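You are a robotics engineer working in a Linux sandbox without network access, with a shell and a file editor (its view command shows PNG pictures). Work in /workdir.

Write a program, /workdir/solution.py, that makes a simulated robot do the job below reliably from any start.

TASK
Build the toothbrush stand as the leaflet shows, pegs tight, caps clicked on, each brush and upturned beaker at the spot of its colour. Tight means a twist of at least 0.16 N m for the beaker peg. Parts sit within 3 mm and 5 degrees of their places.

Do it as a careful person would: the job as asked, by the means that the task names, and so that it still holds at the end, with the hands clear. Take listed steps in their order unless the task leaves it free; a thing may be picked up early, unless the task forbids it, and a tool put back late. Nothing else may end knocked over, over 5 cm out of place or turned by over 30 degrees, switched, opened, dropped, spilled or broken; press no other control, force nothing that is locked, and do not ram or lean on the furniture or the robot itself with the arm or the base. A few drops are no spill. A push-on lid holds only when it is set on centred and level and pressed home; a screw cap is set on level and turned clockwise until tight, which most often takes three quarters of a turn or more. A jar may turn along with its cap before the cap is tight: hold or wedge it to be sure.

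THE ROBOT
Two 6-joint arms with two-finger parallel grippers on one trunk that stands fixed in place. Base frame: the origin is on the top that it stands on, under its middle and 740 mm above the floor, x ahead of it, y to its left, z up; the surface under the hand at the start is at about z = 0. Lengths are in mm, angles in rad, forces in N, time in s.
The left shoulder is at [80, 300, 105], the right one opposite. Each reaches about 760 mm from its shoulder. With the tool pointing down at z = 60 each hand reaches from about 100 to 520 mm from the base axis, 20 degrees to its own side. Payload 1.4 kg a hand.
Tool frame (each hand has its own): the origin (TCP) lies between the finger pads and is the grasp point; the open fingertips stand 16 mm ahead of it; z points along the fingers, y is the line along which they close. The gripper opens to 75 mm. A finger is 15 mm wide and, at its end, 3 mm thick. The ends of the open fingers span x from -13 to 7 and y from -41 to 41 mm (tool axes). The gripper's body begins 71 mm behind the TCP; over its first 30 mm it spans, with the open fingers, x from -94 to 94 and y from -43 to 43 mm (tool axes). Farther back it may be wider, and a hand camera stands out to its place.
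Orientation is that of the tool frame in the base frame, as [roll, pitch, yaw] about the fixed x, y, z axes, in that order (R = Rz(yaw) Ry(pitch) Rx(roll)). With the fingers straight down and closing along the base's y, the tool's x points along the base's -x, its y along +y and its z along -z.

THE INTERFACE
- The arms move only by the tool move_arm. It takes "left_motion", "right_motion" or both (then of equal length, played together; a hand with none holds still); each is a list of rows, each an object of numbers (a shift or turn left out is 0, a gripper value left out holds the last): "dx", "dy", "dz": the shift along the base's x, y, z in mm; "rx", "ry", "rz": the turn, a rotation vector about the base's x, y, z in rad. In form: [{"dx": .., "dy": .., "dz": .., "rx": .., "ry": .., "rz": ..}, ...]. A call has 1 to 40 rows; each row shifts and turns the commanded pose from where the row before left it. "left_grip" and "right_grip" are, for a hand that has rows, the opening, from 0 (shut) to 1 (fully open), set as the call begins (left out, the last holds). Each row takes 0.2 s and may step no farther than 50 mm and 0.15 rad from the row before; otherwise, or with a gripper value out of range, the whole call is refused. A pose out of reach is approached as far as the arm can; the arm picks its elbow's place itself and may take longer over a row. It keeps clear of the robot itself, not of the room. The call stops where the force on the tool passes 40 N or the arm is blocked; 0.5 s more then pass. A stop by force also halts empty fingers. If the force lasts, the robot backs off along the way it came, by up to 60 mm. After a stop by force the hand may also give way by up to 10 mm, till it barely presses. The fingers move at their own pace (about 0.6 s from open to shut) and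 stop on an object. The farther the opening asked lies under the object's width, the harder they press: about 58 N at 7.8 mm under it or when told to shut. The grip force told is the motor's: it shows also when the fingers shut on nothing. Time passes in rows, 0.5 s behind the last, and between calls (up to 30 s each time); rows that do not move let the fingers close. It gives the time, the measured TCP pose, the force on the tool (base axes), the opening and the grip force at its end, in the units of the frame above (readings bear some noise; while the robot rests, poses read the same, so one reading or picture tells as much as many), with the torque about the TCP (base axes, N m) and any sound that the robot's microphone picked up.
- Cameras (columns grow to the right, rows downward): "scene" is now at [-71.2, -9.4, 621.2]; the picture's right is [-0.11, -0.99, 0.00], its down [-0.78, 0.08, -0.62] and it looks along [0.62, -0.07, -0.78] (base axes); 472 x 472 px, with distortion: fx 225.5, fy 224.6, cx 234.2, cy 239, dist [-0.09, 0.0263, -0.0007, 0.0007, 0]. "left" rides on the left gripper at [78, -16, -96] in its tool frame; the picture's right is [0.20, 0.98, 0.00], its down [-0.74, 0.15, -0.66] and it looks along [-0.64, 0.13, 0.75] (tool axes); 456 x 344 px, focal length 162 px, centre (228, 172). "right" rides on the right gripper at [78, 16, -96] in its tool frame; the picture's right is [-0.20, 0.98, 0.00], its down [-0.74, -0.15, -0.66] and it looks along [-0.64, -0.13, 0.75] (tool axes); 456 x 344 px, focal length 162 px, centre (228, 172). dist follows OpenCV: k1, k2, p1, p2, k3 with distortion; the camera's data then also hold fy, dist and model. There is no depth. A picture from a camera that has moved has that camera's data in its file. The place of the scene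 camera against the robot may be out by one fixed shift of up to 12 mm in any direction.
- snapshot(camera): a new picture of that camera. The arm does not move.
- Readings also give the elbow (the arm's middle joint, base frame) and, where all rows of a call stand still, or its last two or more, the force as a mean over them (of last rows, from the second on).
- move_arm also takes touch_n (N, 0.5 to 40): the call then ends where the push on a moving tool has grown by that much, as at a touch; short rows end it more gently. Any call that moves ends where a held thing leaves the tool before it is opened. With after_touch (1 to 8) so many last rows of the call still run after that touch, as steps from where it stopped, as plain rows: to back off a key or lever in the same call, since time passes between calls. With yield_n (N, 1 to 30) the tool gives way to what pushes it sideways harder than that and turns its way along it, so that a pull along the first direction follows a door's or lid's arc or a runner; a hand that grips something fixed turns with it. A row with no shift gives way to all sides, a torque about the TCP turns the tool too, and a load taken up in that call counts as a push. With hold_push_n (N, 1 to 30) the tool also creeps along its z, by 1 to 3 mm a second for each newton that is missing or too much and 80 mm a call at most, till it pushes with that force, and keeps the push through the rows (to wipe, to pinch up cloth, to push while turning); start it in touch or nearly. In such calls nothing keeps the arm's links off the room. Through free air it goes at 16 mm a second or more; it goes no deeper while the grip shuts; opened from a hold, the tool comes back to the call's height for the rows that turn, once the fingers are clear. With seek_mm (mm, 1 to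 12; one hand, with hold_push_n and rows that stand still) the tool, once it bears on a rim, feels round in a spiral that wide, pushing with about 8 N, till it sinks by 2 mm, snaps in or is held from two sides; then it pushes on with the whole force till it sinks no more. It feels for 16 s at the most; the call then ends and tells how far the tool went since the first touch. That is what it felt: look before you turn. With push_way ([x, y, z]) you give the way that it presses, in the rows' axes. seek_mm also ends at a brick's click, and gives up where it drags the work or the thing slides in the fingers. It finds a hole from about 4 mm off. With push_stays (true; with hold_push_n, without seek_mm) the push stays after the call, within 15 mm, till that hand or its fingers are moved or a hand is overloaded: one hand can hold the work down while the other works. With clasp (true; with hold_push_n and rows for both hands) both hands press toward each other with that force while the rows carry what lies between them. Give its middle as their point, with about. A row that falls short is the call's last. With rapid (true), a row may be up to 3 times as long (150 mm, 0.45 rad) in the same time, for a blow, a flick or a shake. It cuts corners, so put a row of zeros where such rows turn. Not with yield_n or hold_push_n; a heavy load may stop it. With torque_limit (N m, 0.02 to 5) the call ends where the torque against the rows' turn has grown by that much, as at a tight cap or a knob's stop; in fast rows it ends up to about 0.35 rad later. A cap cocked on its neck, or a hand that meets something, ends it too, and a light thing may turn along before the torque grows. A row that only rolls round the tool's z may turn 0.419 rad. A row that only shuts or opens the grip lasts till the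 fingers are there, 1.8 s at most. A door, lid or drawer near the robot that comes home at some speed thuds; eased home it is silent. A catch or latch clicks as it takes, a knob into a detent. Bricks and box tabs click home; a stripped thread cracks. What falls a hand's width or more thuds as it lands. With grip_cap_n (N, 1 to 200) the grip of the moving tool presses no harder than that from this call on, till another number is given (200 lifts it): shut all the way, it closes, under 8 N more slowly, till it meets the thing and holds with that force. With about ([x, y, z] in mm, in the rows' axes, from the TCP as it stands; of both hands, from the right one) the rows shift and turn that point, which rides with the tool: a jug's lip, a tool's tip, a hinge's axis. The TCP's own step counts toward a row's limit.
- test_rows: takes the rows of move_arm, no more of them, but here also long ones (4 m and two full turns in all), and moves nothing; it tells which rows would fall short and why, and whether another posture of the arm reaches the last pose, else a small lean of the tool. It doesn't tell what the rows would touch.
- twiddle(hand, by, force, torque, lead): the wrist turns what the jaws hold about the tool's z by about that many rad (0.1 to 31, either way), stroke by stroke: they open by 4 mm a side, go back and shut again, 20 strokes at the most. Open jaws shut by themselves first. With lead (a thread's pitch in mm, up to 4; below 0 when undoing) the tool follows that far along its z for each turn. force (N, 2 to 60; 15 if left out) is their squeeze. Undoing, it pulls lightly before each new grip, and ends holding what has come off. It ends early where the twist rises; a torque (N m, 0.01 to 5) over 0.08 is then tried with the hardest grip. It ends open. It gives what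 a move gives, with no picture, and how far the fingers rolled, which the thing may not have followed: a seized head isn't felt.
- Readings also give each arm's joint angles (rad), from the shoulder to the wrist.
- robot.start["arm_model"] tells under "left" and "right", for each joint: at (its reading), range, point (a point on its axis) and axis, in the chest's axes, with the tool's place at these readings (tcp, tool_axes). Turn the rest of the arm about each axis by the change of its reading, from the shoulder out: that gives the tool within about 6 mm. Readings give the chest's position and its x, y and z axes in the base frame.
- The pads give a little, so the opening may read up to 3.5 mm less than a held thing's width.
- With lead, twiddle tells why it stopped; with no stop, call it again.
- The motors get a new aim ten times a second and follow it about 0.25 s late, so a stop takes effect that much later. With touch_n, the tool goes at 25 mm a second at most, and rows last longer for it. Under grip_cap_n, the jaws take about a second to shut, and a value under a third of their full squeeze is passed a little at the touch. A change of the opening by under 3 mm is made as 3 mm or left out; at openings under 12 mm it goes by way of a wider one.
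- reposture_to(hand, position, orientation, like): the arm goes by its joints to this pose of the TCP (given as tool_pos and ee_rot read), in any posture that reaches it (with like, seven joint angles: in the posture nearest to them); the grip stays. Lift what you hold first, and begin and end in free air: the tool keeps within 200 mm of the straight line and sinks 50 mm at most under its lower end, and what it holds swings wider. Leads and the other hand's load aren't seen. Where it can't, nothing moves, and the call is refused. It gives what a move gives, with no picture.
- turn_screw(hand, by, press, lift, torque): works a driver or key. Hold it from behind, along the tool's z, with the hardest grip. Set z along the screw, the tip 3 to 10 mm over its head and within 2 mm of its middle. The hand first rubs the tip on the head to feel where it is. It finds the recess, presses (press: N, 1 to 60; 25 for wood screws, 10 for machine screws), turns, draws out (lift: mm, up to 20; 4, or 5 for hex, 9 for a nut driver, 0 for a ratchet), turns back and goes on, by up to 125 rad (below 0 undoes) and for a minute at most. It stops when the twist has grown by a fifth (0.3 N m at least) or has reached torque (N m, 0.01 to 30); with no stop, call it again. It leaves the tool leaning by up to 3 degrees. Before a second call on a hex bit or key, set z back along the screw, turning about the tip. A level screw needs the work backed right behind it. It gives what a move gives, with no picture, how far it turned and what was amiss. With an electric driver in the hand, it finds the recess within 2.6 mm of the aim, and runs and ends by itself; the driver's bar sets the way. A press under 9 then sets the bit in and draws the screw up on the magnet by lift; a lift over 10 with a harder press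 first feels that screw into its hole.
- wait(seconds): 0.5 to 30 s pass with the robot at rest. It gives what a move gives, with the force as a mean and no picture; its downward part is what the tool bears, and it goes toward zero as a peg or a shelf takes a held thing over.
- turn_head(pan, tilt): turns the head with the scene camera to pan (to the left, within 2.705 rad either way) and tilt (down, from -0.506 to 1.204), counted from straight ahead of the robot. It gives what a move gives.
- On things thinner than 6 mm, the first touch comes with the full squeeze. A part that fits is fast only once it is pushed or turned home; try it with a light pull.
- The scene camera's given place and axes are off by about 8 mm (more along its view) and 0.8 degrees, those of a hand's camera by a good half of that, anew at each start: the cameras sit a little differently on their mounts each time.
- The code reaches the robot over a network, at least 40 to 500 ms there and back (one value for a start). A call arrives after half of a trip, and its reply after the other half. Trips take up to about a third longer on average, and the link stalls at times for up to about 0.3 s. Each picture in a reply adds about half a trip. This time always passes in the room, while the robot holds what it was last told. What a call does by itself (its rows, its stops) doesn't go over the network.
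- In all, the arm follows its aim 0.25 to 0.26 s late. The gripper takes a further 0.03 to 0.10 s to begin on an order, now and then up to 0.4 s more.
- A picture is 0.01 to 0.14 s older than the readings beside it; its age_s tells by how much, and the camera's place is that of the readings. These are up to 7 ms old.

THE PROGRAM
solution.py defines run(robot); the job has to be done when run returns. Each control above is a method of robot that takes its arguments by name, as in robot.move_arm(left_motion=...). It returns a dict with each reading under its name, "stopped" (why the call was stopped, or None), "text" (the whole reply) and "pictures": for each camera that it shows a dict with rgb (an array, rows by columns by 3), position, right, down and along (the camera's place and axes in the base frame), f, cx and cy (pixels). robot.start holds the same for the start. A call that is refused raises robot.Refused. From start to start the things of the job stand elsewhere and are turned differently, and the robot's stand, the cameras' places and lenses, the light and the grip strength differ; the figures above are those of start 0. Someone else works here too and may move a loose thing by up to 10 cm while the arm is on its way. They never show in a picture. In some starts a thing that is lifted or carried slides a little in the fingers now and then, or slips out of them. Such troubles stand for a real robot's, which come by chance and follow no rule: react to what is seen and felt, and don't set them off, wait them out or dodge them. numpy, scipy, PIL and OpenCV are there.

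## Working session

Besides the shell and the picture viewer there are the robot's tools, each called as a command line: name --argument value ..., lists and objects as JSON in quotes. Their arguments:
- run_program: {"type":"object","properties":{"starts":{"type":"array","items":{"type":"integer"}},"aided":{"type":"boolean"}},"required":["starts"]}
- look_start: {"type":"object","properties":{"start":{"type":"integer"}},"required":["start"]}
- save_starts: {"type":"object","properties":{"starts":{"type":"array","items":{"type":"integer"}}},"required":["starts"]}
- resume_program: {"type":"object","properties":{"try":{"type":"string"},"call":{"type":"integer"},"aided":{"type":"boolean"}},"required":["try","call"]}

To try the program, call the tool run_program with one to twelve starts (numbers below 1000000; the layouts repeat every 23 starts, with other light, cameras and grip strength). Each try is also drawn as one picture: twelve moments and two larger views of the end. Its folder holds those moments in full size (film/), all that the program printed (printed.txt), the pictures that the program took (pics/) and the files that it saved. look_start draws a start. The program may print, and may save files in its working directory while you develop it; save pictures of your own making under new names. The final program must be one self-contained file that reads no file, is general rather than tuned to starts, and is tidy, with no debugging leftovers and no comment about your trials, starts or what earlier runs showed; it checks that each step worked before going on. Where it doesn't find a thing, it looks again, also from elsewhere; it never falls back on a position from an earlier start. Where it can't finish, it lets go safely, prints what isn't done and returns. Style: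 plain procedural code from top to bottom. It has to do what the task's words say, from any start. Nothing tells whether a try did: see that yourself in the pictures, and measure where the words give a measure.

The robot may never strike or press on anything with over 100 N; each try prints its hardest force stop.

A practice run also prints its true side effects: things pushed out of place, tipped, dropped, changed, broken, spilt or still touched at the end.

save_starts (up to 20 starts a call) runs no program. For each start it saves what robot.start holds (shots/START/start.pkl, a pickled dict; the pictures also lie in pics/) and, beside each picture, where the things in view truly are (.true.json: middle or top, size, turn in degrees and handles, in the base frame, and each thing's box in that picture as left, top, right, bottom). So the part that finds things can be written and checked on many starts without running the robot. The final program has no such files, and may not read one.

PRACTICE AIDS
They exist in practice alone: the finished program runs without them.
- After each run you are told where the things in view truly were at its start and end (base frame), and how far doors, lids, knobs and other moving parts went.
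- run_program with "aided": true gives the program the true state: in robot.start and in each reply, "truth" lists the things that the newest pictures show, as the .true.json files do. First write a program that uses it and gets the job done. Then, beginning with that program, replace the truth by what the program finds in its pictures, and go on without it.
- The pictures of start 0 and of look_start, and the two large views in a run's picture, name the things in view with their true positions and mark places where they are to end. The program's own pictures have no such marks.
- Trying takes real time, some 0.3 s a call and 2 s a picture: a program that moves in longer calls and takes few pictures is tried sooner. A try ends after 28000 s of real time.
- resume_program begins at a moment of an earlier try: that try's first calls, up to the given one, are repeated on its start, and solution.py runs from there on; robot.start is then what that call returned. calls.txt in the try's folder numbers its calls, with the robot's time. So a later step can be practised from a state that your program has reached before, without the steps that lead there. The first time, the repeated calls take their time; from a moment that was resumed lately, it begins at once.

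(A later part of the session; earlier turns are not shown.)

View /workdir/v/a.png

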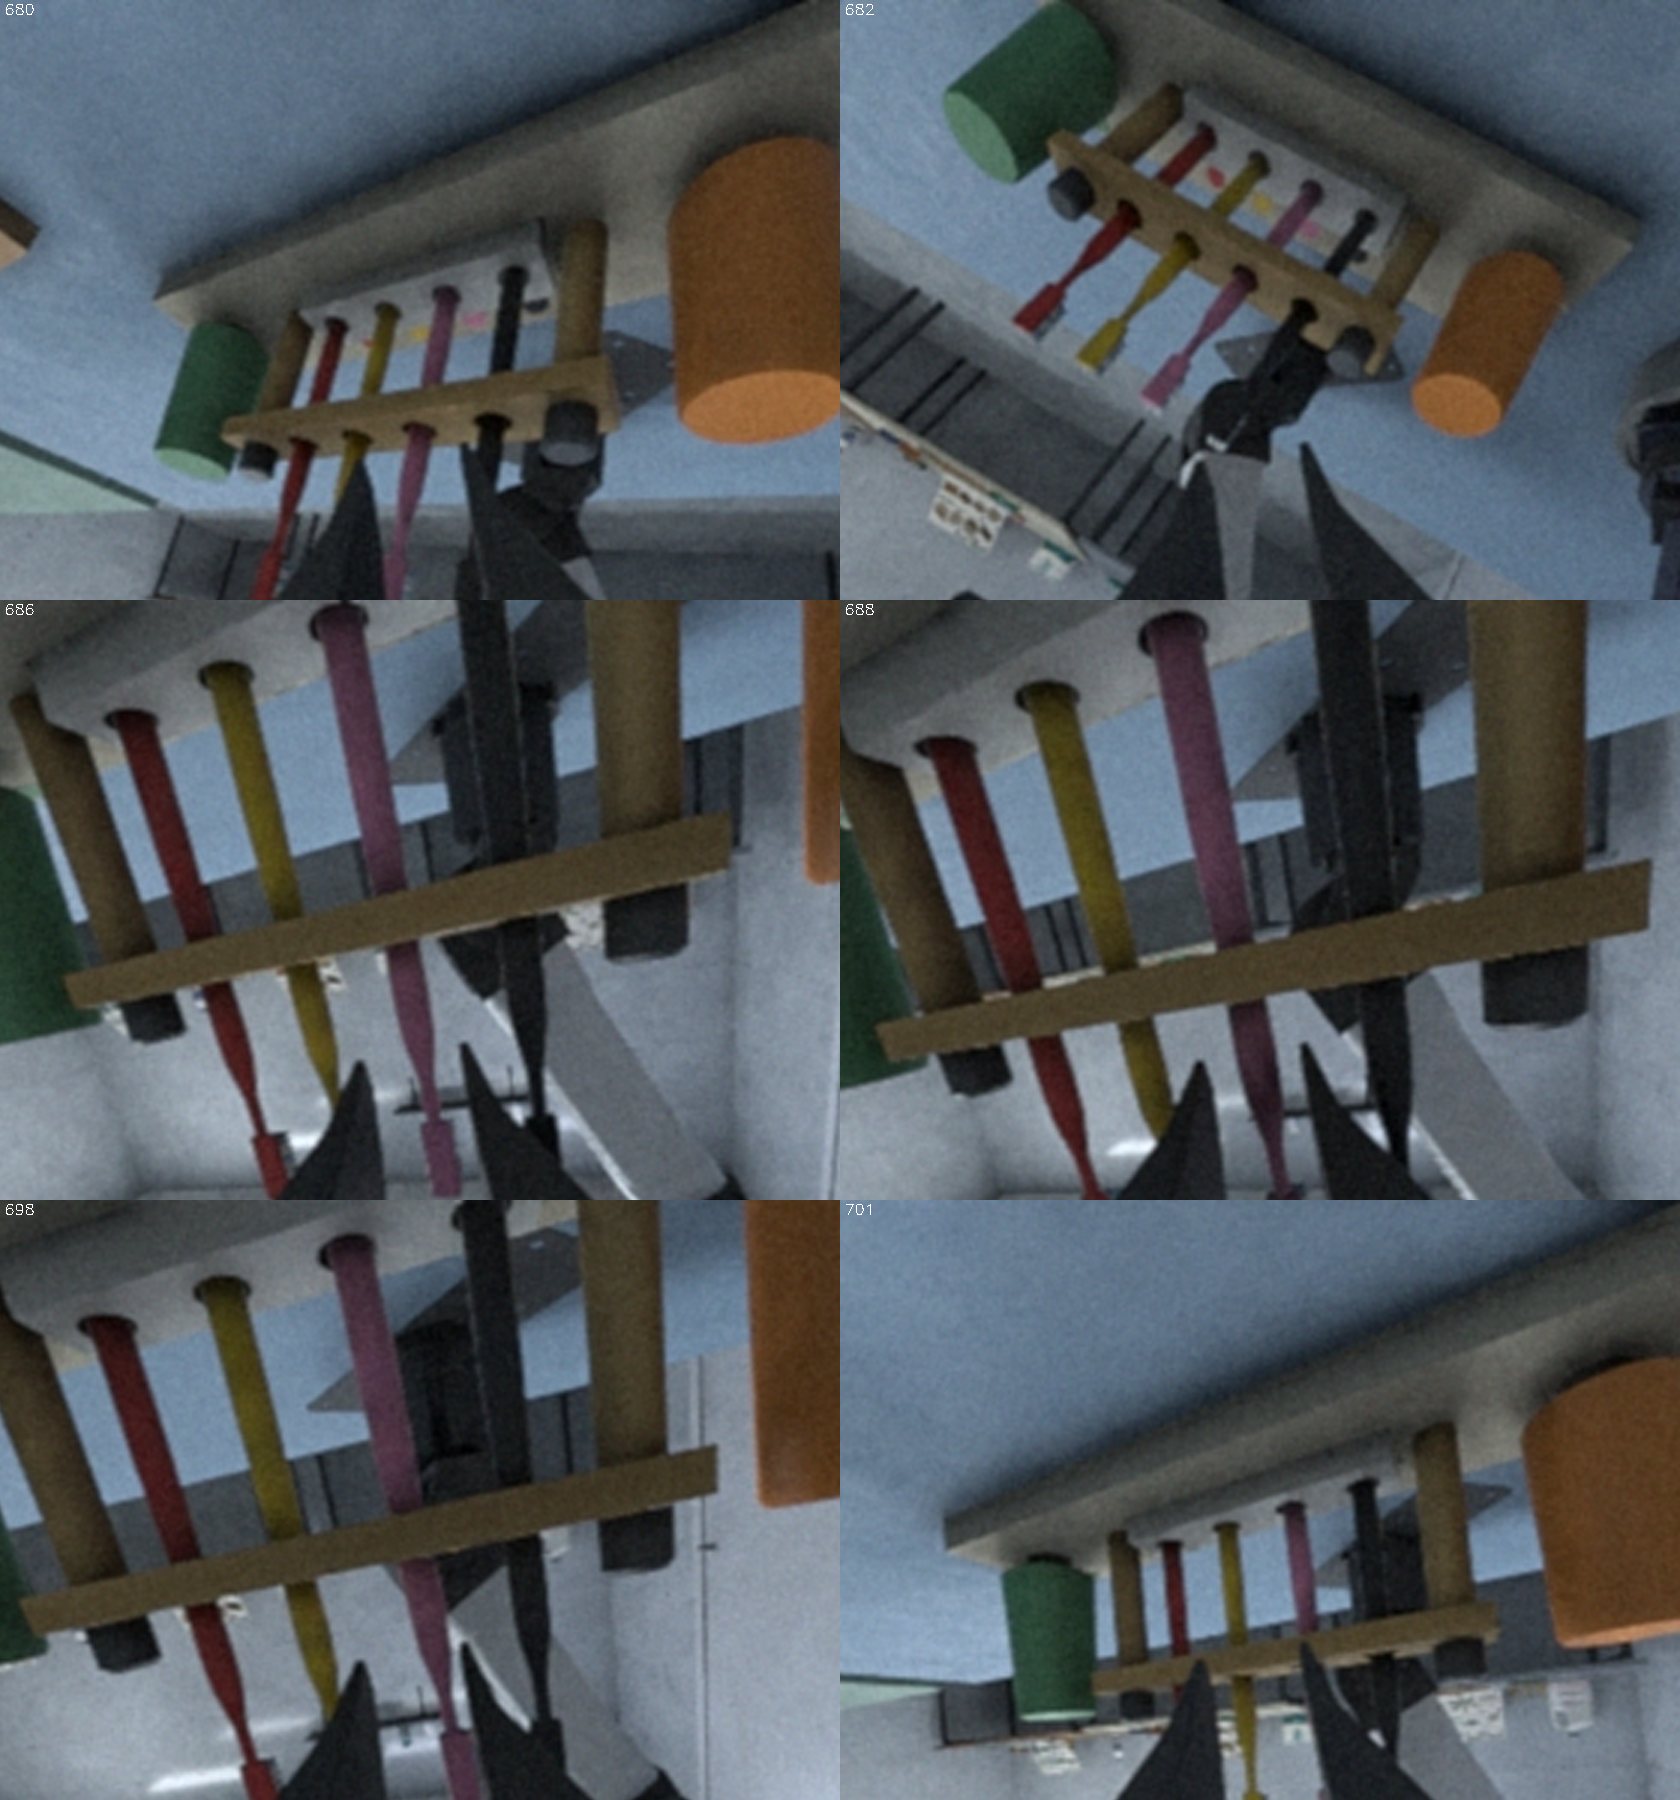

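View /workdir/v/st.png

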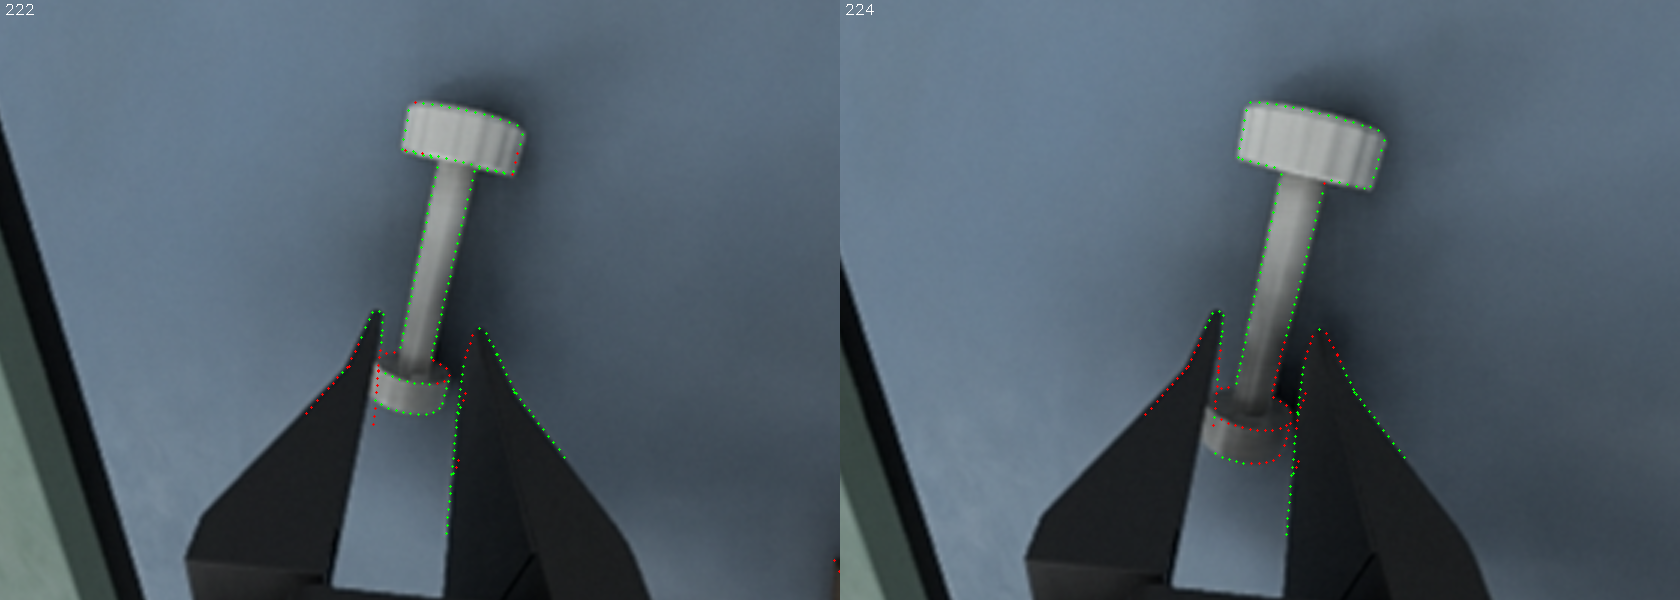

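```bash
cd /workdir/dev; cat > t53.py <<'E'
import glob,json,numpy as np
for s in sorted(map(int,[f.split('/')[-1] for f in glob.glob('/workdir/shots/*')]),key=lambda s:(s%23,s)):
    T={};P={}
    for f in glob.glob(f'/workdir/shots/{s}/pics/*.true.json'):
        for t in json.load(open(f))['things']:
            if 'toothbrush' in t['name']: T[t['name'].split()[0]]=t['yaw']
            if 'peg' in t['name']: P[tuple(t['centre'][:2])]=1
    if s<23 or any(y not in(-90,-135) for y in T.values()): print(s,s%23,T,[int(min(np.hypot(p[0]-60,abs(p[1])-300),999)) for p in P])
E
python t53.py; cat > t54.py <<'E'
from cp import *
S=getcp('/workdir/runs/037_start160/cp_%s.pkl'%sorted(glob.glob('/workdir/runs/037_start160/cp_*'))[-1][-8:-4])
peg=[t for t in S.named('peg') if t.place is None][0];arm=S.world.arms[0]
print(S.middle_of(peg),peg.pose[:3,2])
def table(tag):
    peg.kind.grasps=None
    print(tag)
    for d in (620,640,660,680,700,720):
        row=[]
        for yaw in np.arange(12)*np.pi/6:
            pose=S.shift(60+d,300)@S.turn(2,yaw)@S.shift(-47.5)@peg.kind.rests[0]
            c=S.assess(arm,peg,pose,S.JOINTS['table']);row.append(int((c<np.inf).sum()))
        print(d,row)
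S.world.fixed=[f for f in S.world.fixed if f.name!='wall']
table('now')
S.LEAST_BEND=0.3;table('bend free')
peg.kind.holds=list(peg.kind.holds)+[(0,6,28.5,4,1)];table('+foot hold')
print(S.assess(arm,peg,peg.pose,S.JOINTS['table']).min())
E
OMP_NUM_THREADS=1 python t54.py
```

```text
0 0 {'red': -90.0, 'yellow': -90.0, 'pink': -90.0, 'black': -90.0} [112, 315]
23 0 {'red': -90.0, 'yellow': -80.0, 'pink': -90.0, 'black': -90.0} [112, 315]
1 1 {'red': -90.0, 'yellow': -90.0, 'pink': -90.0, 'black': -90.0} [161, 265]
2 2 {'red': -90.0, 'yellow': -90.0, 'pink': -90.0, 'black': -90.0} [243, 366]
117 2 {'red': -90.0, 'yellow': -105.0, 'pink': -90.0, 'black': -90.0} [243, 366]
3 3 {'red': -90.0, 'yellow': -105.0, 'pink': -90.0, 'black': -90.0} [217, 387]
118 3 {'red': -90.0, 'yellow': -110.0, 'pink': -90.0, 'black': -90.0} [217, 387]
4 4 {'red': -90.0, 'yellow': -90.0, 'pink': -90.0, 'black': -90.0} [233, 332]
119 4 {'red': -90.0, 'yellow': -106.0, 'pink': -90.0, 'black': -90.0} [233, 332]
5 5 {'red': -90.0, 'yellow': -105.0, 'pink': -90.0, 'black': -100.0} [322, 407]
6 6 {'red': -90.0, 'yellow': -90.0, 'pink': -90.0, 'black': -90.0} [210, 129]
29 6 {'red': -90.0, 'yellow': -90.0, 'pink': -90.0, 'black': -75.0} [210, 129]
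121 6 {'red': -90.0, 'yellow': -106.0, 'pink': -90.0, 'black': -105.0} [210, 129]
7 7 {'red': -90.0, 'yellow': -105.0, 'pink': -90.0, 'black': -90.0} [215]
30 7 {'red': -90.0, 'yellow': -105.0, 'pink': -90.0, 'black': -90.0} [215]
53 7 {'red': -90.0, 'yellow': -105.0, 'pink': -90.0, 'black': -90.0} [215]
76 7 {'red': -90.0, 'yellow': -105.0, 'pink': -90.0, 'black': -90.0} [215]
8 8 {'red': -90.0, 'yellow': -90.0, 'pink': -90.0, 'black': -90.0} [153, 385]
9 9 {'red': -135.0, 'yellow': -135.0, 'pink': -135.0, 'black': -135.0} [361, 536]
10 10 {'red': -90.0, 'yellow': -90.0, 'pink': -90.0, 'black': -90.0} [297, 289]
33 10 {'red': -90.0, 'yellow': -75.0, 'pink': -90.0, 'black': -90.0} [297, 289]
11 11 {'red': -90.0, 'yellow': -90.0, 'pink': -90.0, 'black': -90.0} [223, 151]
34 11 {'red': -92.0, 'yellow': -90.0, 'pink': -90.0, 'black': -90.0} [223, 151]
12 12 {'red': -90.0, 'yellow': -105.0, 'pink': -90.0, 'black': -90.0} [205, 435]
13 13 {'red': -90.0, 'yellow': -90.0, 'pink': -90.0, 'black': -90.0} [129, 427]
14 14 {'red': -90.0, 'yellow': -90.0, 'pink': -90.0, 'black': -90.0} [203, 444]
15 15 {'red': -135.0, 'yellow': -135.0, 'pink': -135.0, 'black': -135.0} [358, 538]
16 16 {'red': -97.0, 'yellow': -90.0, 'pink': -90.0, 'black': -105.0} [156, 288]
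17 17 {'red': -90.0, 'yellow': -90.0, 'pink': -90.0, 'black': -90.0} [187, 369]
18 18 {'red': -90.0, 'yellow': -90.0, 'pink': -90.0, 'black': -90.0} [108, 354]
110 18 {'red': -90.0, 'yellow': -96.0, 'pink': -90.0, 'black': -90.0} [108, 354]
19 19 {'red': -90.0, 'yellow': -90.0, 'pink': -90.0, 'black': -90.0} [335]
20 20 {'red': -90.0, 'yellow': -90.0, 'pink': -90.0, 'black': -90.0} [154, 348]
112 20 {'red': -90.0, 'yellow': -75.0, 'pink': -90.0, 'black': -90.0} [154, 348]
21 21 {'red': -90.0, 'yellow': -90.0, 'pink': -90.0, 'black': -90.0} [137, 254]
113 21 {'red': -90.0, 'yellow': -108.0, 'pink': -90.0, 'black': -90.0} [137, 254]
22 22 {'red': -135.0, 'yellow': -135.0, 'pink': -135.0, 'black': -135.0} [478, 637]
[737.98 363.12  16.34] [ 0.46 -0.89  0.06]
now
620 [7, 10, 4, 8, 10, 5, 10, 15, 3, 11, 7, 5]
640 [7, 7, 2, 2, 6, 5, 11, 9, 1, 3, 4, 3]
660 [3, 4, 0, 0, 2, 4, 6, 5, 0, 0, 2, 2]
680 [0, 1, 0, 0, 0, 2, 6, 2, 0, 0, 1, 1]
700 [0, 0, 0, 0, 0, 0, 1, 0, 0, 0, 0, 0]
720 [0, 0, 0, 0, 0, 0, 0, 0, 0, 0, 0, 0]
bend free
620 [7, 10, 4, 8, 10, 5, 11, 15, 3, 11, 7, 5]
640 [7, 7, 2, 3, 7, 5, 11, 9, 1, 5, 4, 3]
660 [3, 4, 0, 0, 2, 7, 6, 6, 0, 0, 2, 2]
680 [0, 1, 0, 0, 0, 2, 6, 2, 0, 0, 1, 1]
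700 [0, 0, 0, 0, 0, 0, 1, 0, 0, 0, 0, 0]
720 [0, 0, 0, 0, 0, 0, 0, 0, 0, 0, 0, 0]
+foot hold
620 [8, 12, 4, 8, 10, 5, 11, 15, 3, 11, 7, 6]
640 [8, 8, 2, 3, 7, 5, 11, 9, 1, 5, 4, 4]
660 [4, 4, 0, 0, 2, 7, 6, 6, 0, 0, 2, 2]
680 [1, 1, 0, 0, 0, 2, 6, 2, 0, 0, 1, 1]
700 [0, 0, 0, 0, 0, 0, 1, 0, 0, 0, 0, 0]
720 [0, 0, 0, 0, 0, 0, 0, 0, 0, 0, 0, 0]
inf
```

```bash
cd /workdir; ls runs | grep "start\(101\|107\|114\|124\|9\|22\|38\)$"; python -c "
import cv2
im=cv2.imread('runs/034_start114/film.png');print(im.shape)"; ls runs/034_start114/film | head -20; grep -h "placed brush" runs/03[24]_start1{01,07,14}/log.txt 2>/dev/null | cut -c1-70; grep -o "pivot=([^)]*)" runs/034_start114/solution.py runs/032_start101/solution.py
```

```text
021_start22
028_start9
029_start38
032_start101
032_start107
033_start101
033_start107
034_start114
036_start124
(1000, 1280, 3)
00_0s.png
01_62s.png
02_167s.png
03_305s.png
04_514s.png
05_689s.png
06_965s.png
07_1215s.png
08_1435s.png
09_1578s.png
10_1737s.png
11_1779s.png
placed brush red [ 0.8  1.1 -0.2] 0.012 yaw 0.04 q 0.93 t=1248
placed brush pink [-0.7 -1.1 -0.2] 0.019 yaw -0.03 q 0.87 t=1310
placed brush dark [-0.2  0.  -0.1] 0.014 yaw 0.01 q 0.85 t=1434
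placed brush yellow [-3.  -2.  -0.1] 0.052 yaw 0.03 q 0.87 t=1572
placed brush yellow [-1.4 -5.3 -0.1] 0.049 yaw 0.00 q 0.79 t=1577
placed brush yellow [ 0.7  2.7 -0.1] 0.024 yaw 0.06 q 0.91 t=1623
placed brush yellow [ 0.4  1.8 -0.1] 0.004 yaw 0.02 q 0.93 t=1629
placed brush red [ 1.3 -1.  -1.2] 0.019 yaw -0.03 q 0.88 t=1634
placed brush yellow [ 0.7  2.3 -0.1] 0.006 yaw 0.02 q 0.89 t=1634
placed brush pink [-0.9  0.4 -0.8] 0.011 yaw -0.14 q 0.75 t=1634
placed brush pink [-0.6 -1.2 -0.8] 0.010 yaw -0.13 q 0.91 t=1638
placed brush pink [ 0.1 -0.3 -0.1] 0.025 yaw 0.16 q 0.70 t=1687
placed brush pink [-0.4 -0.8 -0.1] 0.024 yaw 0.16 q 0.86 t=1690
placed brush pink [-1.9 -0.9 -0.1] 0.022 yaw 0.01 q 0.77 t=1736
placed brush red [ 0.2  1.2 -1.4] 0.007 yaw 0.03 q 0.89 t=1740
placed brush yellow [ 0.2  2.2 -0.5] 0.012 yaw 0.08 q 0.94 t=1740
placed brush pink [-2.3 -1.3 -0.2] 0.018 yaw -0.01 q 0.75 t=1740
placed brush dark [-1.5  0.2 -1.2] 0.006 yaw -0.22 q 0.98 t=1740
placed brush dark [-1.8 -0.9 -1.2] 0.006 yaw -0.19 q 0.90 t=1744
placed brush dark [-0.9 -0.9 -0.1] 0.023 yaw -0.03 q 0.97 t=1768
placed brush red [ 0.1  1.  -1.4] 0.012 yaw -0.00 q 0.89 t=1772
placed brush yellow [-0.2  1.6 -0.6] 0.017 yaw -0.00 q 0.94 t=1772
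placed brush pink [-2.8  0.3 -0.5] 0.010 yaw -0.08 q 0.78 t=1772
placed brush dark [ 0.   0.4 -0.2] 0.024 yaw -0.05 q 1.00 t=1772
runs/034_start114/solution.py:pivot=(0, 1, 0)
runs/034_start114/solution.py:pivot=(0, 0, 85)
runs/034_start114/solution.py:pivot=(0, 1.2, 10)
runs/032_start101/solution.py:pivot=(0, 1, 0)
runs/032_start101/solution.py:pivot=(0, 0, 85)
runs/032_start101/solution.py:pivot=(0, 1.2, 10)
```

View /workdir/runs/034_start114/film.png

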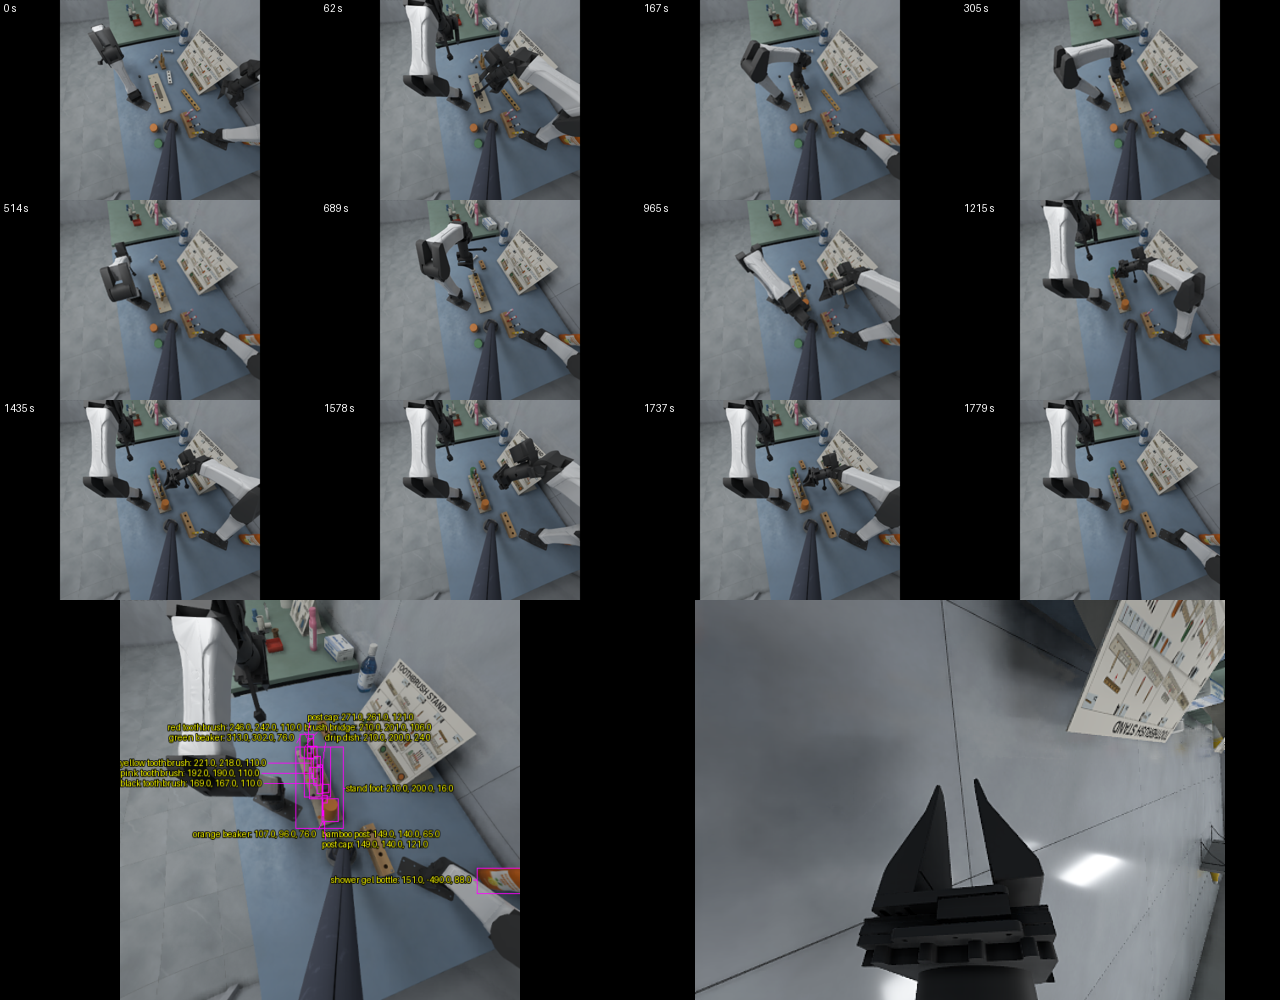

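```bash
cd /workdir; for r in 037_start147 037_start153 037_start170 036_start128 036_start129 036_start132 036_start123; do echo == $r; awk '/^move brush/{m=$0} /seen \[/{s=$0} /^placed brush/{if(s!=""){print substr(m,12,24), "|", substr(s,11,72), "|", substr($0,14,48); s=""}}' runs/$r/log.txt; done
```

```text
== 037_start147
red right tilt 68 cost 1 | seen [ 0.5 -0.3  0. ] [-0.1  0.   1.6 -5.2  3.7 -1.5] [2. 1. 2.] t=1131 | red [ 0.7 -0.2 -0.1] 0.014 yaw 0.07 q 0.92 t=113
dark right tilt 52 cost  | seen [-0.2 -0.9  0. ] [ 0.8 -0.1  0.5 -7.1 -8.5 -9.4] [5. 3. 8.] t=1183 | dark [ 0.8 -2.9 -0.1] 0.005 yaw 0.07 q 0.86 t=11
pink right tilt 68 cost  | seen [-0.1 -0.4  0. ] [ 0.4 -0.4  1.2 -7.  -0.4 -7.6] [ 2. -0.  3.] t=12 | pink [-0.  -0.5 -0.1] 0.014 yaw 0.02 q 0.75 t=12
yellow right tilt 68 cos | seen [ 0.6 -0.3  0. ] [ -0.1   0.1   0.7  -1.2 -14.  -24.7] [4. 0. 7.] t | yellow [ 0.6 -0.  -0.1] 0.020 yaw 0.02 q 0.91 t=
== 037_start153
red right tilt 68 cost 1 | seen [ 1.4  0.2 -0. ] [ -1.1   0.5  -0.    8.7  -4.7 -13.1] [1. 0. 3.] t | red [ 1.2 -0.1 -0.1] 0.010 yaw 0.09 q 0.91 t=121
dark right tilt 45 cost  | seen [ 0.5  0.5 -0. ] [-0.8 -0.5 -1.4  2.6  4.6 -7.7] [2. 0. 5.] t=1306 | dark [-1.3  2.7  0.1] 0.002 yaw -0.08 q 0.78 t=1
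pink right tilt 68 cost  | seen [ 1.2  0.3 -0. ] [-1.1  0.1 -1.5 -0.1 -1.2 -1.4] [ 1. -1.  3.] t=13 | pink [ 1.4 -0.4 -0.1] 0.016 yaw 0.03 q 0.72 t=13
yellow right tilt 68 cos | seen [ 1.6 -0.8 -0. ] [ -0.4   1.3  -0.7  10.5 -19.  -17. ] [ 3. -1.  5. | yellow [-1.  -1.  -0.1] 0.032 yaw 0.07 q 0.89 t=
== 037_start170
red right tilt 68 cost 1 | seen [-0.  -0.1  0. ] [ 0.1 -0.5  0.8 -3.2 -5.6 -6.8] [1. 2. 3.] t=1185 | red [ 0.2 -1.  -0.1] 0.012 yaw 0.05 q 0.89 t=119
dark right tilt 52 cost  | seen [-0.   0.8  0. ] [-0.5 -1.1  1.2 -1.2 -6.9 -9.3] [1. 0. 4.] t=1240 | dark [ 0.8 -0.8 -0.1] 0.003 yaw 0.04 q 0.84 t=12
pink right tilt 60 cost  | seen [-0.6  0.3  0. ] [ 0.2 -1.2  1.  -8.  -5.5 -4.7] [3. 0. 6.] t=1352 | pink [-0.1 -1.  -0. ] 0.015 yaw -0.05 q 0.86 t=1
yellow right tilt 60 cos | seen [0.2 0.1 0. ] [ -0.2  -0.5   1.3  -0.9  -8.4 -11. ] [ 1. -1.  2.] t | yellow [ 0.4 -0.8 -0. ] 0.018 yaw -0.05 q 0.92 t
pink right tilt 68 cost  | seen [-0.6 -0.6 -0. ] [  1.   -0.5  -0.1  -2.4 -17.   -7.6] [4. 2. 5.] t | pink [-0.8 -3.1 -0.1] 0.028 yaw -0.05 q 0.80 t=1
== 036_start128
red right tilt 68 cost 1 | seen [-0.   0.8 -0. ] [-0.9 -1.3 -2.1 -4.1  9.7  0.7] [0. 1. 3.] t=1005 | red [-1.1  0.9 -0.3] 0.000 yaw 0.01 q 0.97 t=101
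yellow right tilt 68 cos | seen [-0.5  0.3 -0. ] [-0.3 -1.7 -1.8 -4.2 -1.  -4.1] [2. 1. 3.] t=1071 | yellow [-1.9  0.3 -0.3] 0.006 yaw -0.05 q 0.93 t
dark right tilt 30 cost  | seen [-0.1 -0.7 -0. ] [ 0.7 -1.3 -0.7  0.  -3.2 -3.2] [0. 1. 7.] t=1131 | dark [-1.6 -0.7 -0. ] 0.004 yaw -0.02 q 0.97 t=1
pink right tilt 68 cost  | seen [-0.3 -0.  -0. ] [-0.  -1.6 -0.5 -3.8  3.4  2.4] [1. 0. 2.] t=1195 | pink [-2.   0.4 -0.2] 0.004 yaw 0.03 q 0.89 t=12
== 036_start129
dark right tilt 68 cost  | seen [ 0.2  0.8 -0. ] [-0.8 -1.1 -1.6 -4.7  3.9  6.6] [ 1. -1.  3.] t=11 | dark [-0.9  1.1 -0.3] 0.002 yaw 0.05 q 0.89 t=11
red right tilt 68 cost 1 | seen [-0.9 -0.2 -0. ] [ 0.2 -2.1 -1.3  2.2  0.6  5.4] [-1.  1.  1.] t=12 | red [-2.1 -0.5 -0.2] 0.003 yaw -0.01 q 0.93 t=12
yellow right tilt 68 cos | seen [ 0.  -0.2 -0. ] [ 0.3 -1.2 -1.5  1.1 -9.3 -5.2] [1. 0. 3.] t=1281 | yellow [-2.1  2.1 -0.3] 0.032 yaw -0.01 q 0.90 t
pink right tilt 68 cost  | seen [-0. -1. -0.] [ 1.  -1.2 -1.7 -0.7 -4.6 -4.2] [0. 0. 2.] t=1348 | pink [-0.3 -0.9 -0.2] 0.005 yaw -0.05 q 0.91 t=1
== 036_start132
red right tilt 38 cost 1 | seen [ 0.3 -0.6 -0. ] [ 0.6 -0.9 -0.6  2.1 -0.   5.2] [0. 0. 3.] t=1277 | red [-0.4 -0.6 -0.1] 0.002 yaw 0.00 q 0.93 t=128
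yellow right tilt 68 cos | seen [ 0.1  0.1 -0. ] [-0.1 -1.1 -2.  -0.3 -1.3 -2.3] [-1.  2.  3.] t=13 | yellow [-1.9 -0.9 -0.2] 0.016 yaw -0.04 q 0.93 t
dark right tilt 30 cost  | seen [-0.6  0.2 -0. ] [-0.2 -1.8 -0.1 -4.9 -3.9  6.4] [-0. -2.  5.] t=14 | dark [-1.3  0.1 -0.1] 0.002 yaw 0.00 q 0.95 t=14
pink right tilt 68 cost  | seen [-0.2 -0.4 -0. ] [ 0.4 -1.5 -2.3 -7.  -2.2  2.2] [1. 0. 3.] t=1530 | pink [-0.4 -0.2 -0.2] 0.001 yaw -0.02 q 0.90 t=1
== 036_start123
yellow right tilt 52 cos | seen [-0.9 -0.3 -0. ] [ 0.3 -2.1 -1.  -1.9  1.   4.6] [1. 0. 2.] t=1376 | yellow [-1.6 -0.5 -0.2] 0.001 yaw -0.02 q 0.88 t
red right tilt 68 cost 1 | seen [-0.8  0.5 -0. ] [-0.5 -2.  -1.8 -3.3  3.3 -1.1] [ 1. -0.  2.] t=14 | red [-2.1  0.7 -0.2] 0.004 yaw -0.02 q 0.89 t=14
dark right tilt 30 cost  | seen [ 0.4  0.2 -0. ] [-0.1 -0.8 -0.2  1.8 -6.1  3.1] [ 0. -0.  5.] t=15 | dark [-1.   0.1 -0. ] 0.000 yaw 0.00 q 0.92 t=15
pink right tilt 75 cost  | seen [ 0.4 -0.2 -0. ] [ 0.1 -0.7 -1.9  4.8  6.5 -7.2] [0. 0. 2.] t=1652 | pink [-0.2 -0.   0. ] 0.002 yaw -0.00 q 0.90 t=1
```

```bash
cd /workdir; wc -l src/*.py; ls runs | tail -8; cat src/b_parts.py
```

```text
   117 src/a_geometry.py
   129 src/b_parts.py
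   122 src/c_arm.py
   126 src/d_filter.py
   241 src/e_vision.py
   147 src/f_find.py
   113 src/g_plan.py
   190 src/h_move.py
   260 src/i_survey.py
   159 src/j_grasp.py
   524 src/k_steps.py
    32 src/y_setup.py
    13 src/z_run.py
  2173 total
036_start130
036_start131
036_start132
036_start133
037_start147
037_start153
037_start160
037_start170


# ---------------------------------------------------------------- the parts

# Ranges of red-over-blue, greenness and lightness, as logarithms taken against the table.
PAINTS = {
    "table": [(-0.06, 0.05), (-0.02, 0.02), (-0.8, 0.6)],
    "cream": [(0.37, 0.55), (0.0, 0.06), (-0.8, 0.9)],
    "white": [(0.24, 0.35), (-0.01, 0.03), (-0.3, 0.9)],
    "paper": [(0.33, 0.45), (-0.01, 0.03), (-0.3, 0.9)],
    "dark": [(-0.1, 0.45), (-0.1, 0.1), (-4.0, -0.62)],
    "wood": [(0.68, 1.05), (0.02, 0.15), (-1.5, 0.5)],
    "green": [(0.05, 0.3), (0.27, 0.5), (-1.2, 0.5)],
    "orange": [(1.08, 2.0), (0.0, 0.18), (-1.2, 0.7)],
    "yellow": [(1.0, 2.5), (0.27, 0.85), (-1.2, 0.7)],
    "pink": [(0.35, 0.7), (-0.45, -0.22), (-0.6, 0.7)],
    "red": [(0.95, 2.0), (-0.7, -0.28), (-1.4, 0.3)],
}
MODEL_ERROR = np.array([0.15, 0.15, 0.15, 0.0015, 0.0015, 0.0015])
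ALIKE_POINTS = 120  # points on an outline share their errors, so that more than this many tell little more
TIGHT, THREAD, SPARE, PATIENCE = 0.16, 8 * PI, 7.0, 30
FOOT_TOP, SOCKET_X, STUD_X, BRUSH_X, BRUSH_Z = 20.5, 86.0, 145.3, (-54, -18, 18, 54), 17.7

SPOTS = np.array([(x, -31.8, FOOT_TOP) for x in BRUSH_X] + [(x, -36.3, FOOT_TOP) for x in (-STUD_X, STUD_X)])
SPOT_PAINTS = ["red", "yellow", "pink", "dark", "green", "orange"]

FOOT = [box(0, 0, 0.5, FOOT_TOP, 359.7, 89.6), patch(0, 0, FOOT_TOP, 141.4, 33.25)] \
    + [disc(x, -31.8, FOOT_TOP, 13.6) for x in BRUSH_X] \
    + [solid for side in (-1, 1) for solid in (
        patch(side * SOCKET_X, 0, FOOT_TOP, 12.7, 12.7), disc(side * STUD_X, -36.3, FOOT_TOP, 12.8),
        cone(side * STUD_X, 0, FOOT_TOP, 31, 6, 6, "blind"))]
LEAFLET = [loft(*[[(x, -96, 0), (x, 57, 265), (x, -93, 0)] for x in (-210, 210)], "smooth"),
           loft(*[[(x, -90, 0), (x, 50, 250), (x, 96, 0)] for x in (-150, 150)], "blind")]
HOLDER = [box(0, 0, 0.5, 20, 109.7, 39.9)]
RACK = [box(0, 0, 0.5, 50, 168.2, 39.7)]
DISH = [box(0, 0, 0.5, 18.2, 140, 32)] + [disc(x, 0, 18.2, 15.3) for x in BRUSH_X]
POST = [box(0, 0, 0, 13, 12, 12), cone(0, 0, 13, 93.3, 18.7, 18.7), cone(0, 0, 93.3, 114.3, 8.85, 8.85)]
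BRIDGE = [box(0, 0, 0.5, 12, 203.7, 33.65)] + [disc(x, 0, 12, 16.55) for x in BRUSH_X] \
    + [disc(x, 0, 12, 9.3) for x in (-SOCKET_X, SOCKET_X)]
CAP = [cone(0, 0, 0.5, 16.5, 20.6, 20.9)]
PEG = [cone(0, 0, 0, 12.2, 27.85, 27.85), cone(0, 0, 12.2, 82.5, 11.6, 11.6), cone(0, 0, 82.5, 94.9, 34.8, 34.8)]
BEAKER = [cone(0, 0, 0, 82.7, 55.65, 47.1, "smooth"), cone(0, 0, 82.7, 86.4, 47.1, 43.4, "smooth")]
BRUSH = [cone(0, 0, 3.4, 97, 11.4, 11.4, "smooth"), cone(0, 0, 0.8, 3.4, 8.6, 11.4, "smooth"),
         faint(cone(0, 0, 97, 119.9, 11.4, 11.4, "smooth")), cone(0, 0, 119.9, 156.1, 11.4, 3.5, "smooth"),
         faint(box(0, 0.65, 156.1, 185, 10.5, 2.6, "smooth")), box(0, -6.5, 157, 183, 10, 11, "blind"),
         faint(box(-0.26, -5.95, 97.4, 118.6, 5.55, 0.7, "mark"))]


def lying(lower_radius, upper_radius, span, start=0.0):
    """A round thing on its side, resting on two rims that are span apart; the lower one is at height start on it."""
    return shift(z=lower_radius * np.cos(np.arctan2(upper_radius - lower_radius, span))) \
        @ turn(Y, PI / 2 - np.arctan2(upper_radius - lower_radius, span)) @ shift(z=-start)


def upside_down(height):
    return shift(z=height) @ turn(X, PI)


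def surface_points(solids, spacing):
    """Points along all edges of the solids, thinned out to about the given spacing."""
    points = []
    for solid in solids:
        for start, end in solid.corners[solid.edges[:, :2]] if solid.role != "mark" else []:
            points += list(np.linspace(start, end, 2 + int(norm(end - start) / spacing)))
    kept = [points[0]]
    for point in points:
        if norm(kept - point, axis=1).min() > 0.6 * spacing:
            kept.append(point)
    return np.array(kept)


def kind(solids, symmetry, rests=(), spacing=9.0, coarse=1, holds=(), turns=24, squeeze=200, vague=0.0):
    """A kind of thing. It looks the same in symmetry many turns about its z, and starts in the first of its rests.

    Each hold is (x, z, width, reach, cost): a point of the thing that comes between the pads, reach mm ahead of the TCP.
    One picture leaves the distance of a thin thing vague by a share of it.
    """
    return Bag(solids=solids, symmetry=symmetry, rests=list(rests) or [shift()], coarse=coarse, holds=holds, turns=turns,
               squeeze=squeeze, vague=vague, grasps=None,
               points=surface_points(solids[:1] if coarse > 1 else solids, spacing))


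KINDS = {
    "foot": kind(FOOT, 1, spacing=25),
    "leaflet": kind(LEAFLET, 1, spacing=40, coarse=15),
    "rack": kind(RACK, 2),
    "holder": kind(HOLDER, 2),
    "dish": kind(DISH, 2, holds=[(x, 13, 32, 10, abs(x) / 100) for x in (0, -30, 30, -58, 58)], turns=2),
    "post": kind(POST, 4, [lying(9.4, 9.4, 80) @ turn(Z, roll) for roll in np.arange(6) * PI / 12],
                 holds=[(0, 75, 19, 4, 0), (0, 75, 19, 8, 1.5)]),
    "bridge": kind(BRIDGE, 2, holds=[(x, 8, 34, 10, abs(x) / 100) for x in (0, -36, 36, -68, 68)], turns=2),
    "cap": kind(CAP, 24, holds=[(0, 10, 21, 9, 0)]),
    "peg": kind(PEG, 24, [lying(14, 18, 82.5), shift(), upside_down(94.9)],
                holds=[(0, 88.7, 35.5, 4, 0), (0, 88.7, 35.5, -3, 0), (0, 45, 12, 8, 0)]),
    "beaker": kind(BEAKER, 24, [shift(), lying(27.8, 23.5, 82.7), upside_down(86.4)], holds=[(0, 66, 49, 4, 0)],
                   squeeze=14, vague=0.004),
    "brush": kind(BRUSH, 1, [lying(5.7, 5.7, 100) @ turn(Z, roll) for roll in (0, PI)],
                  holds=[(0, 113, 11.5, 6, 0), (0, 113, 11.5, 9, 1.5)], vague=0.03),
}
INVENTORY = [("foot", "cream"), ("leaflet", "paper"), ("rack", "wood"), ("bridge", "wood"), ("holder", "wood"),
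             ("post", "wood"), ("post", "wood"), ("brush", "red"), ("brush", "yellow"), ("brush", "pink"),
             ("brush", "dark"), ("dish", "white"), ("beaker", "green"), ("beaker", "orange"), ("peg", "white"),
             ("peg", "white"), ("cap", "dark"), ("cap", "dark")]
FIXTURES = {"post": ("holder", (-28, 28), 7.0), "brush": ("rack", (-60, -20, 20, 60), 4.8)}


def joint(rims=(), ends=((0, 0, 0),), tilts=(-0.3, 0.6), care=0.5, play=(0.3, 0.003, 0.03), spiral=0.5, pivot=None):
    """How a thing goes into its place.

    Its ends pass rims at these heights over the place, with the hand tilted to it by no more than tilts. Let go,
    it rests with some play: sideways, in tilt and in yaw. A deep joint is a loose one that is entered far from the hand;
    the thing stands best in it with its pivot on the joint's axis.
    """
    return Bag(rims=rims, lift=max([24] + [rim + 14 for rim in rims]), ends=np.array(ends, float), tilts=tilts, care=care,
               play=play, spiral=spiral, deep=pivot is not None, pivot=pivot)


JOINTS = {
    "table": joint(tilts=(-PI, PI), care=0, play=(1, 0.01, 0.02)),
    "holder": joint([13], tilts=(-PI, PI), care=0),
    "rack": joint([46], tilts=(-0.3, 1.35), care=0, play=(1, 0.02, 0.1), spiral=0.8, pivot=(0, 1, 0)),
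    "dish": joint([6], [(-70, 0, 0), (70, 0, 0)], play=(0.5, 0.003, 0.005)),
    "post": joint([13], tilts=(-0.55, 1.35)),
    "bridge": joint([21], [(-SOCKET_X, 0, 0), (SOCKET_X, 0, 0)], play=(0.5, 0.003, 0.004), spiral=0.8),
    "cap": joint([9], play=(0.5, 0.01, 0), spiral=0.9),
    "peg": joint([10.5], tilts=(0, 0)),
    "beaker": joint([84], tilts=(-0.6, 1.35), play=(1, 0, 0), spiral=1.5, pivot=(0, 0, 85)),
    "brush": joint([94.8, 15], tilts=(-0.3, 1.35), care=1.5, play=(1, 0.015, 0.12), spiral=1.2, pivot=(0, 0.5, 10)),
}
```

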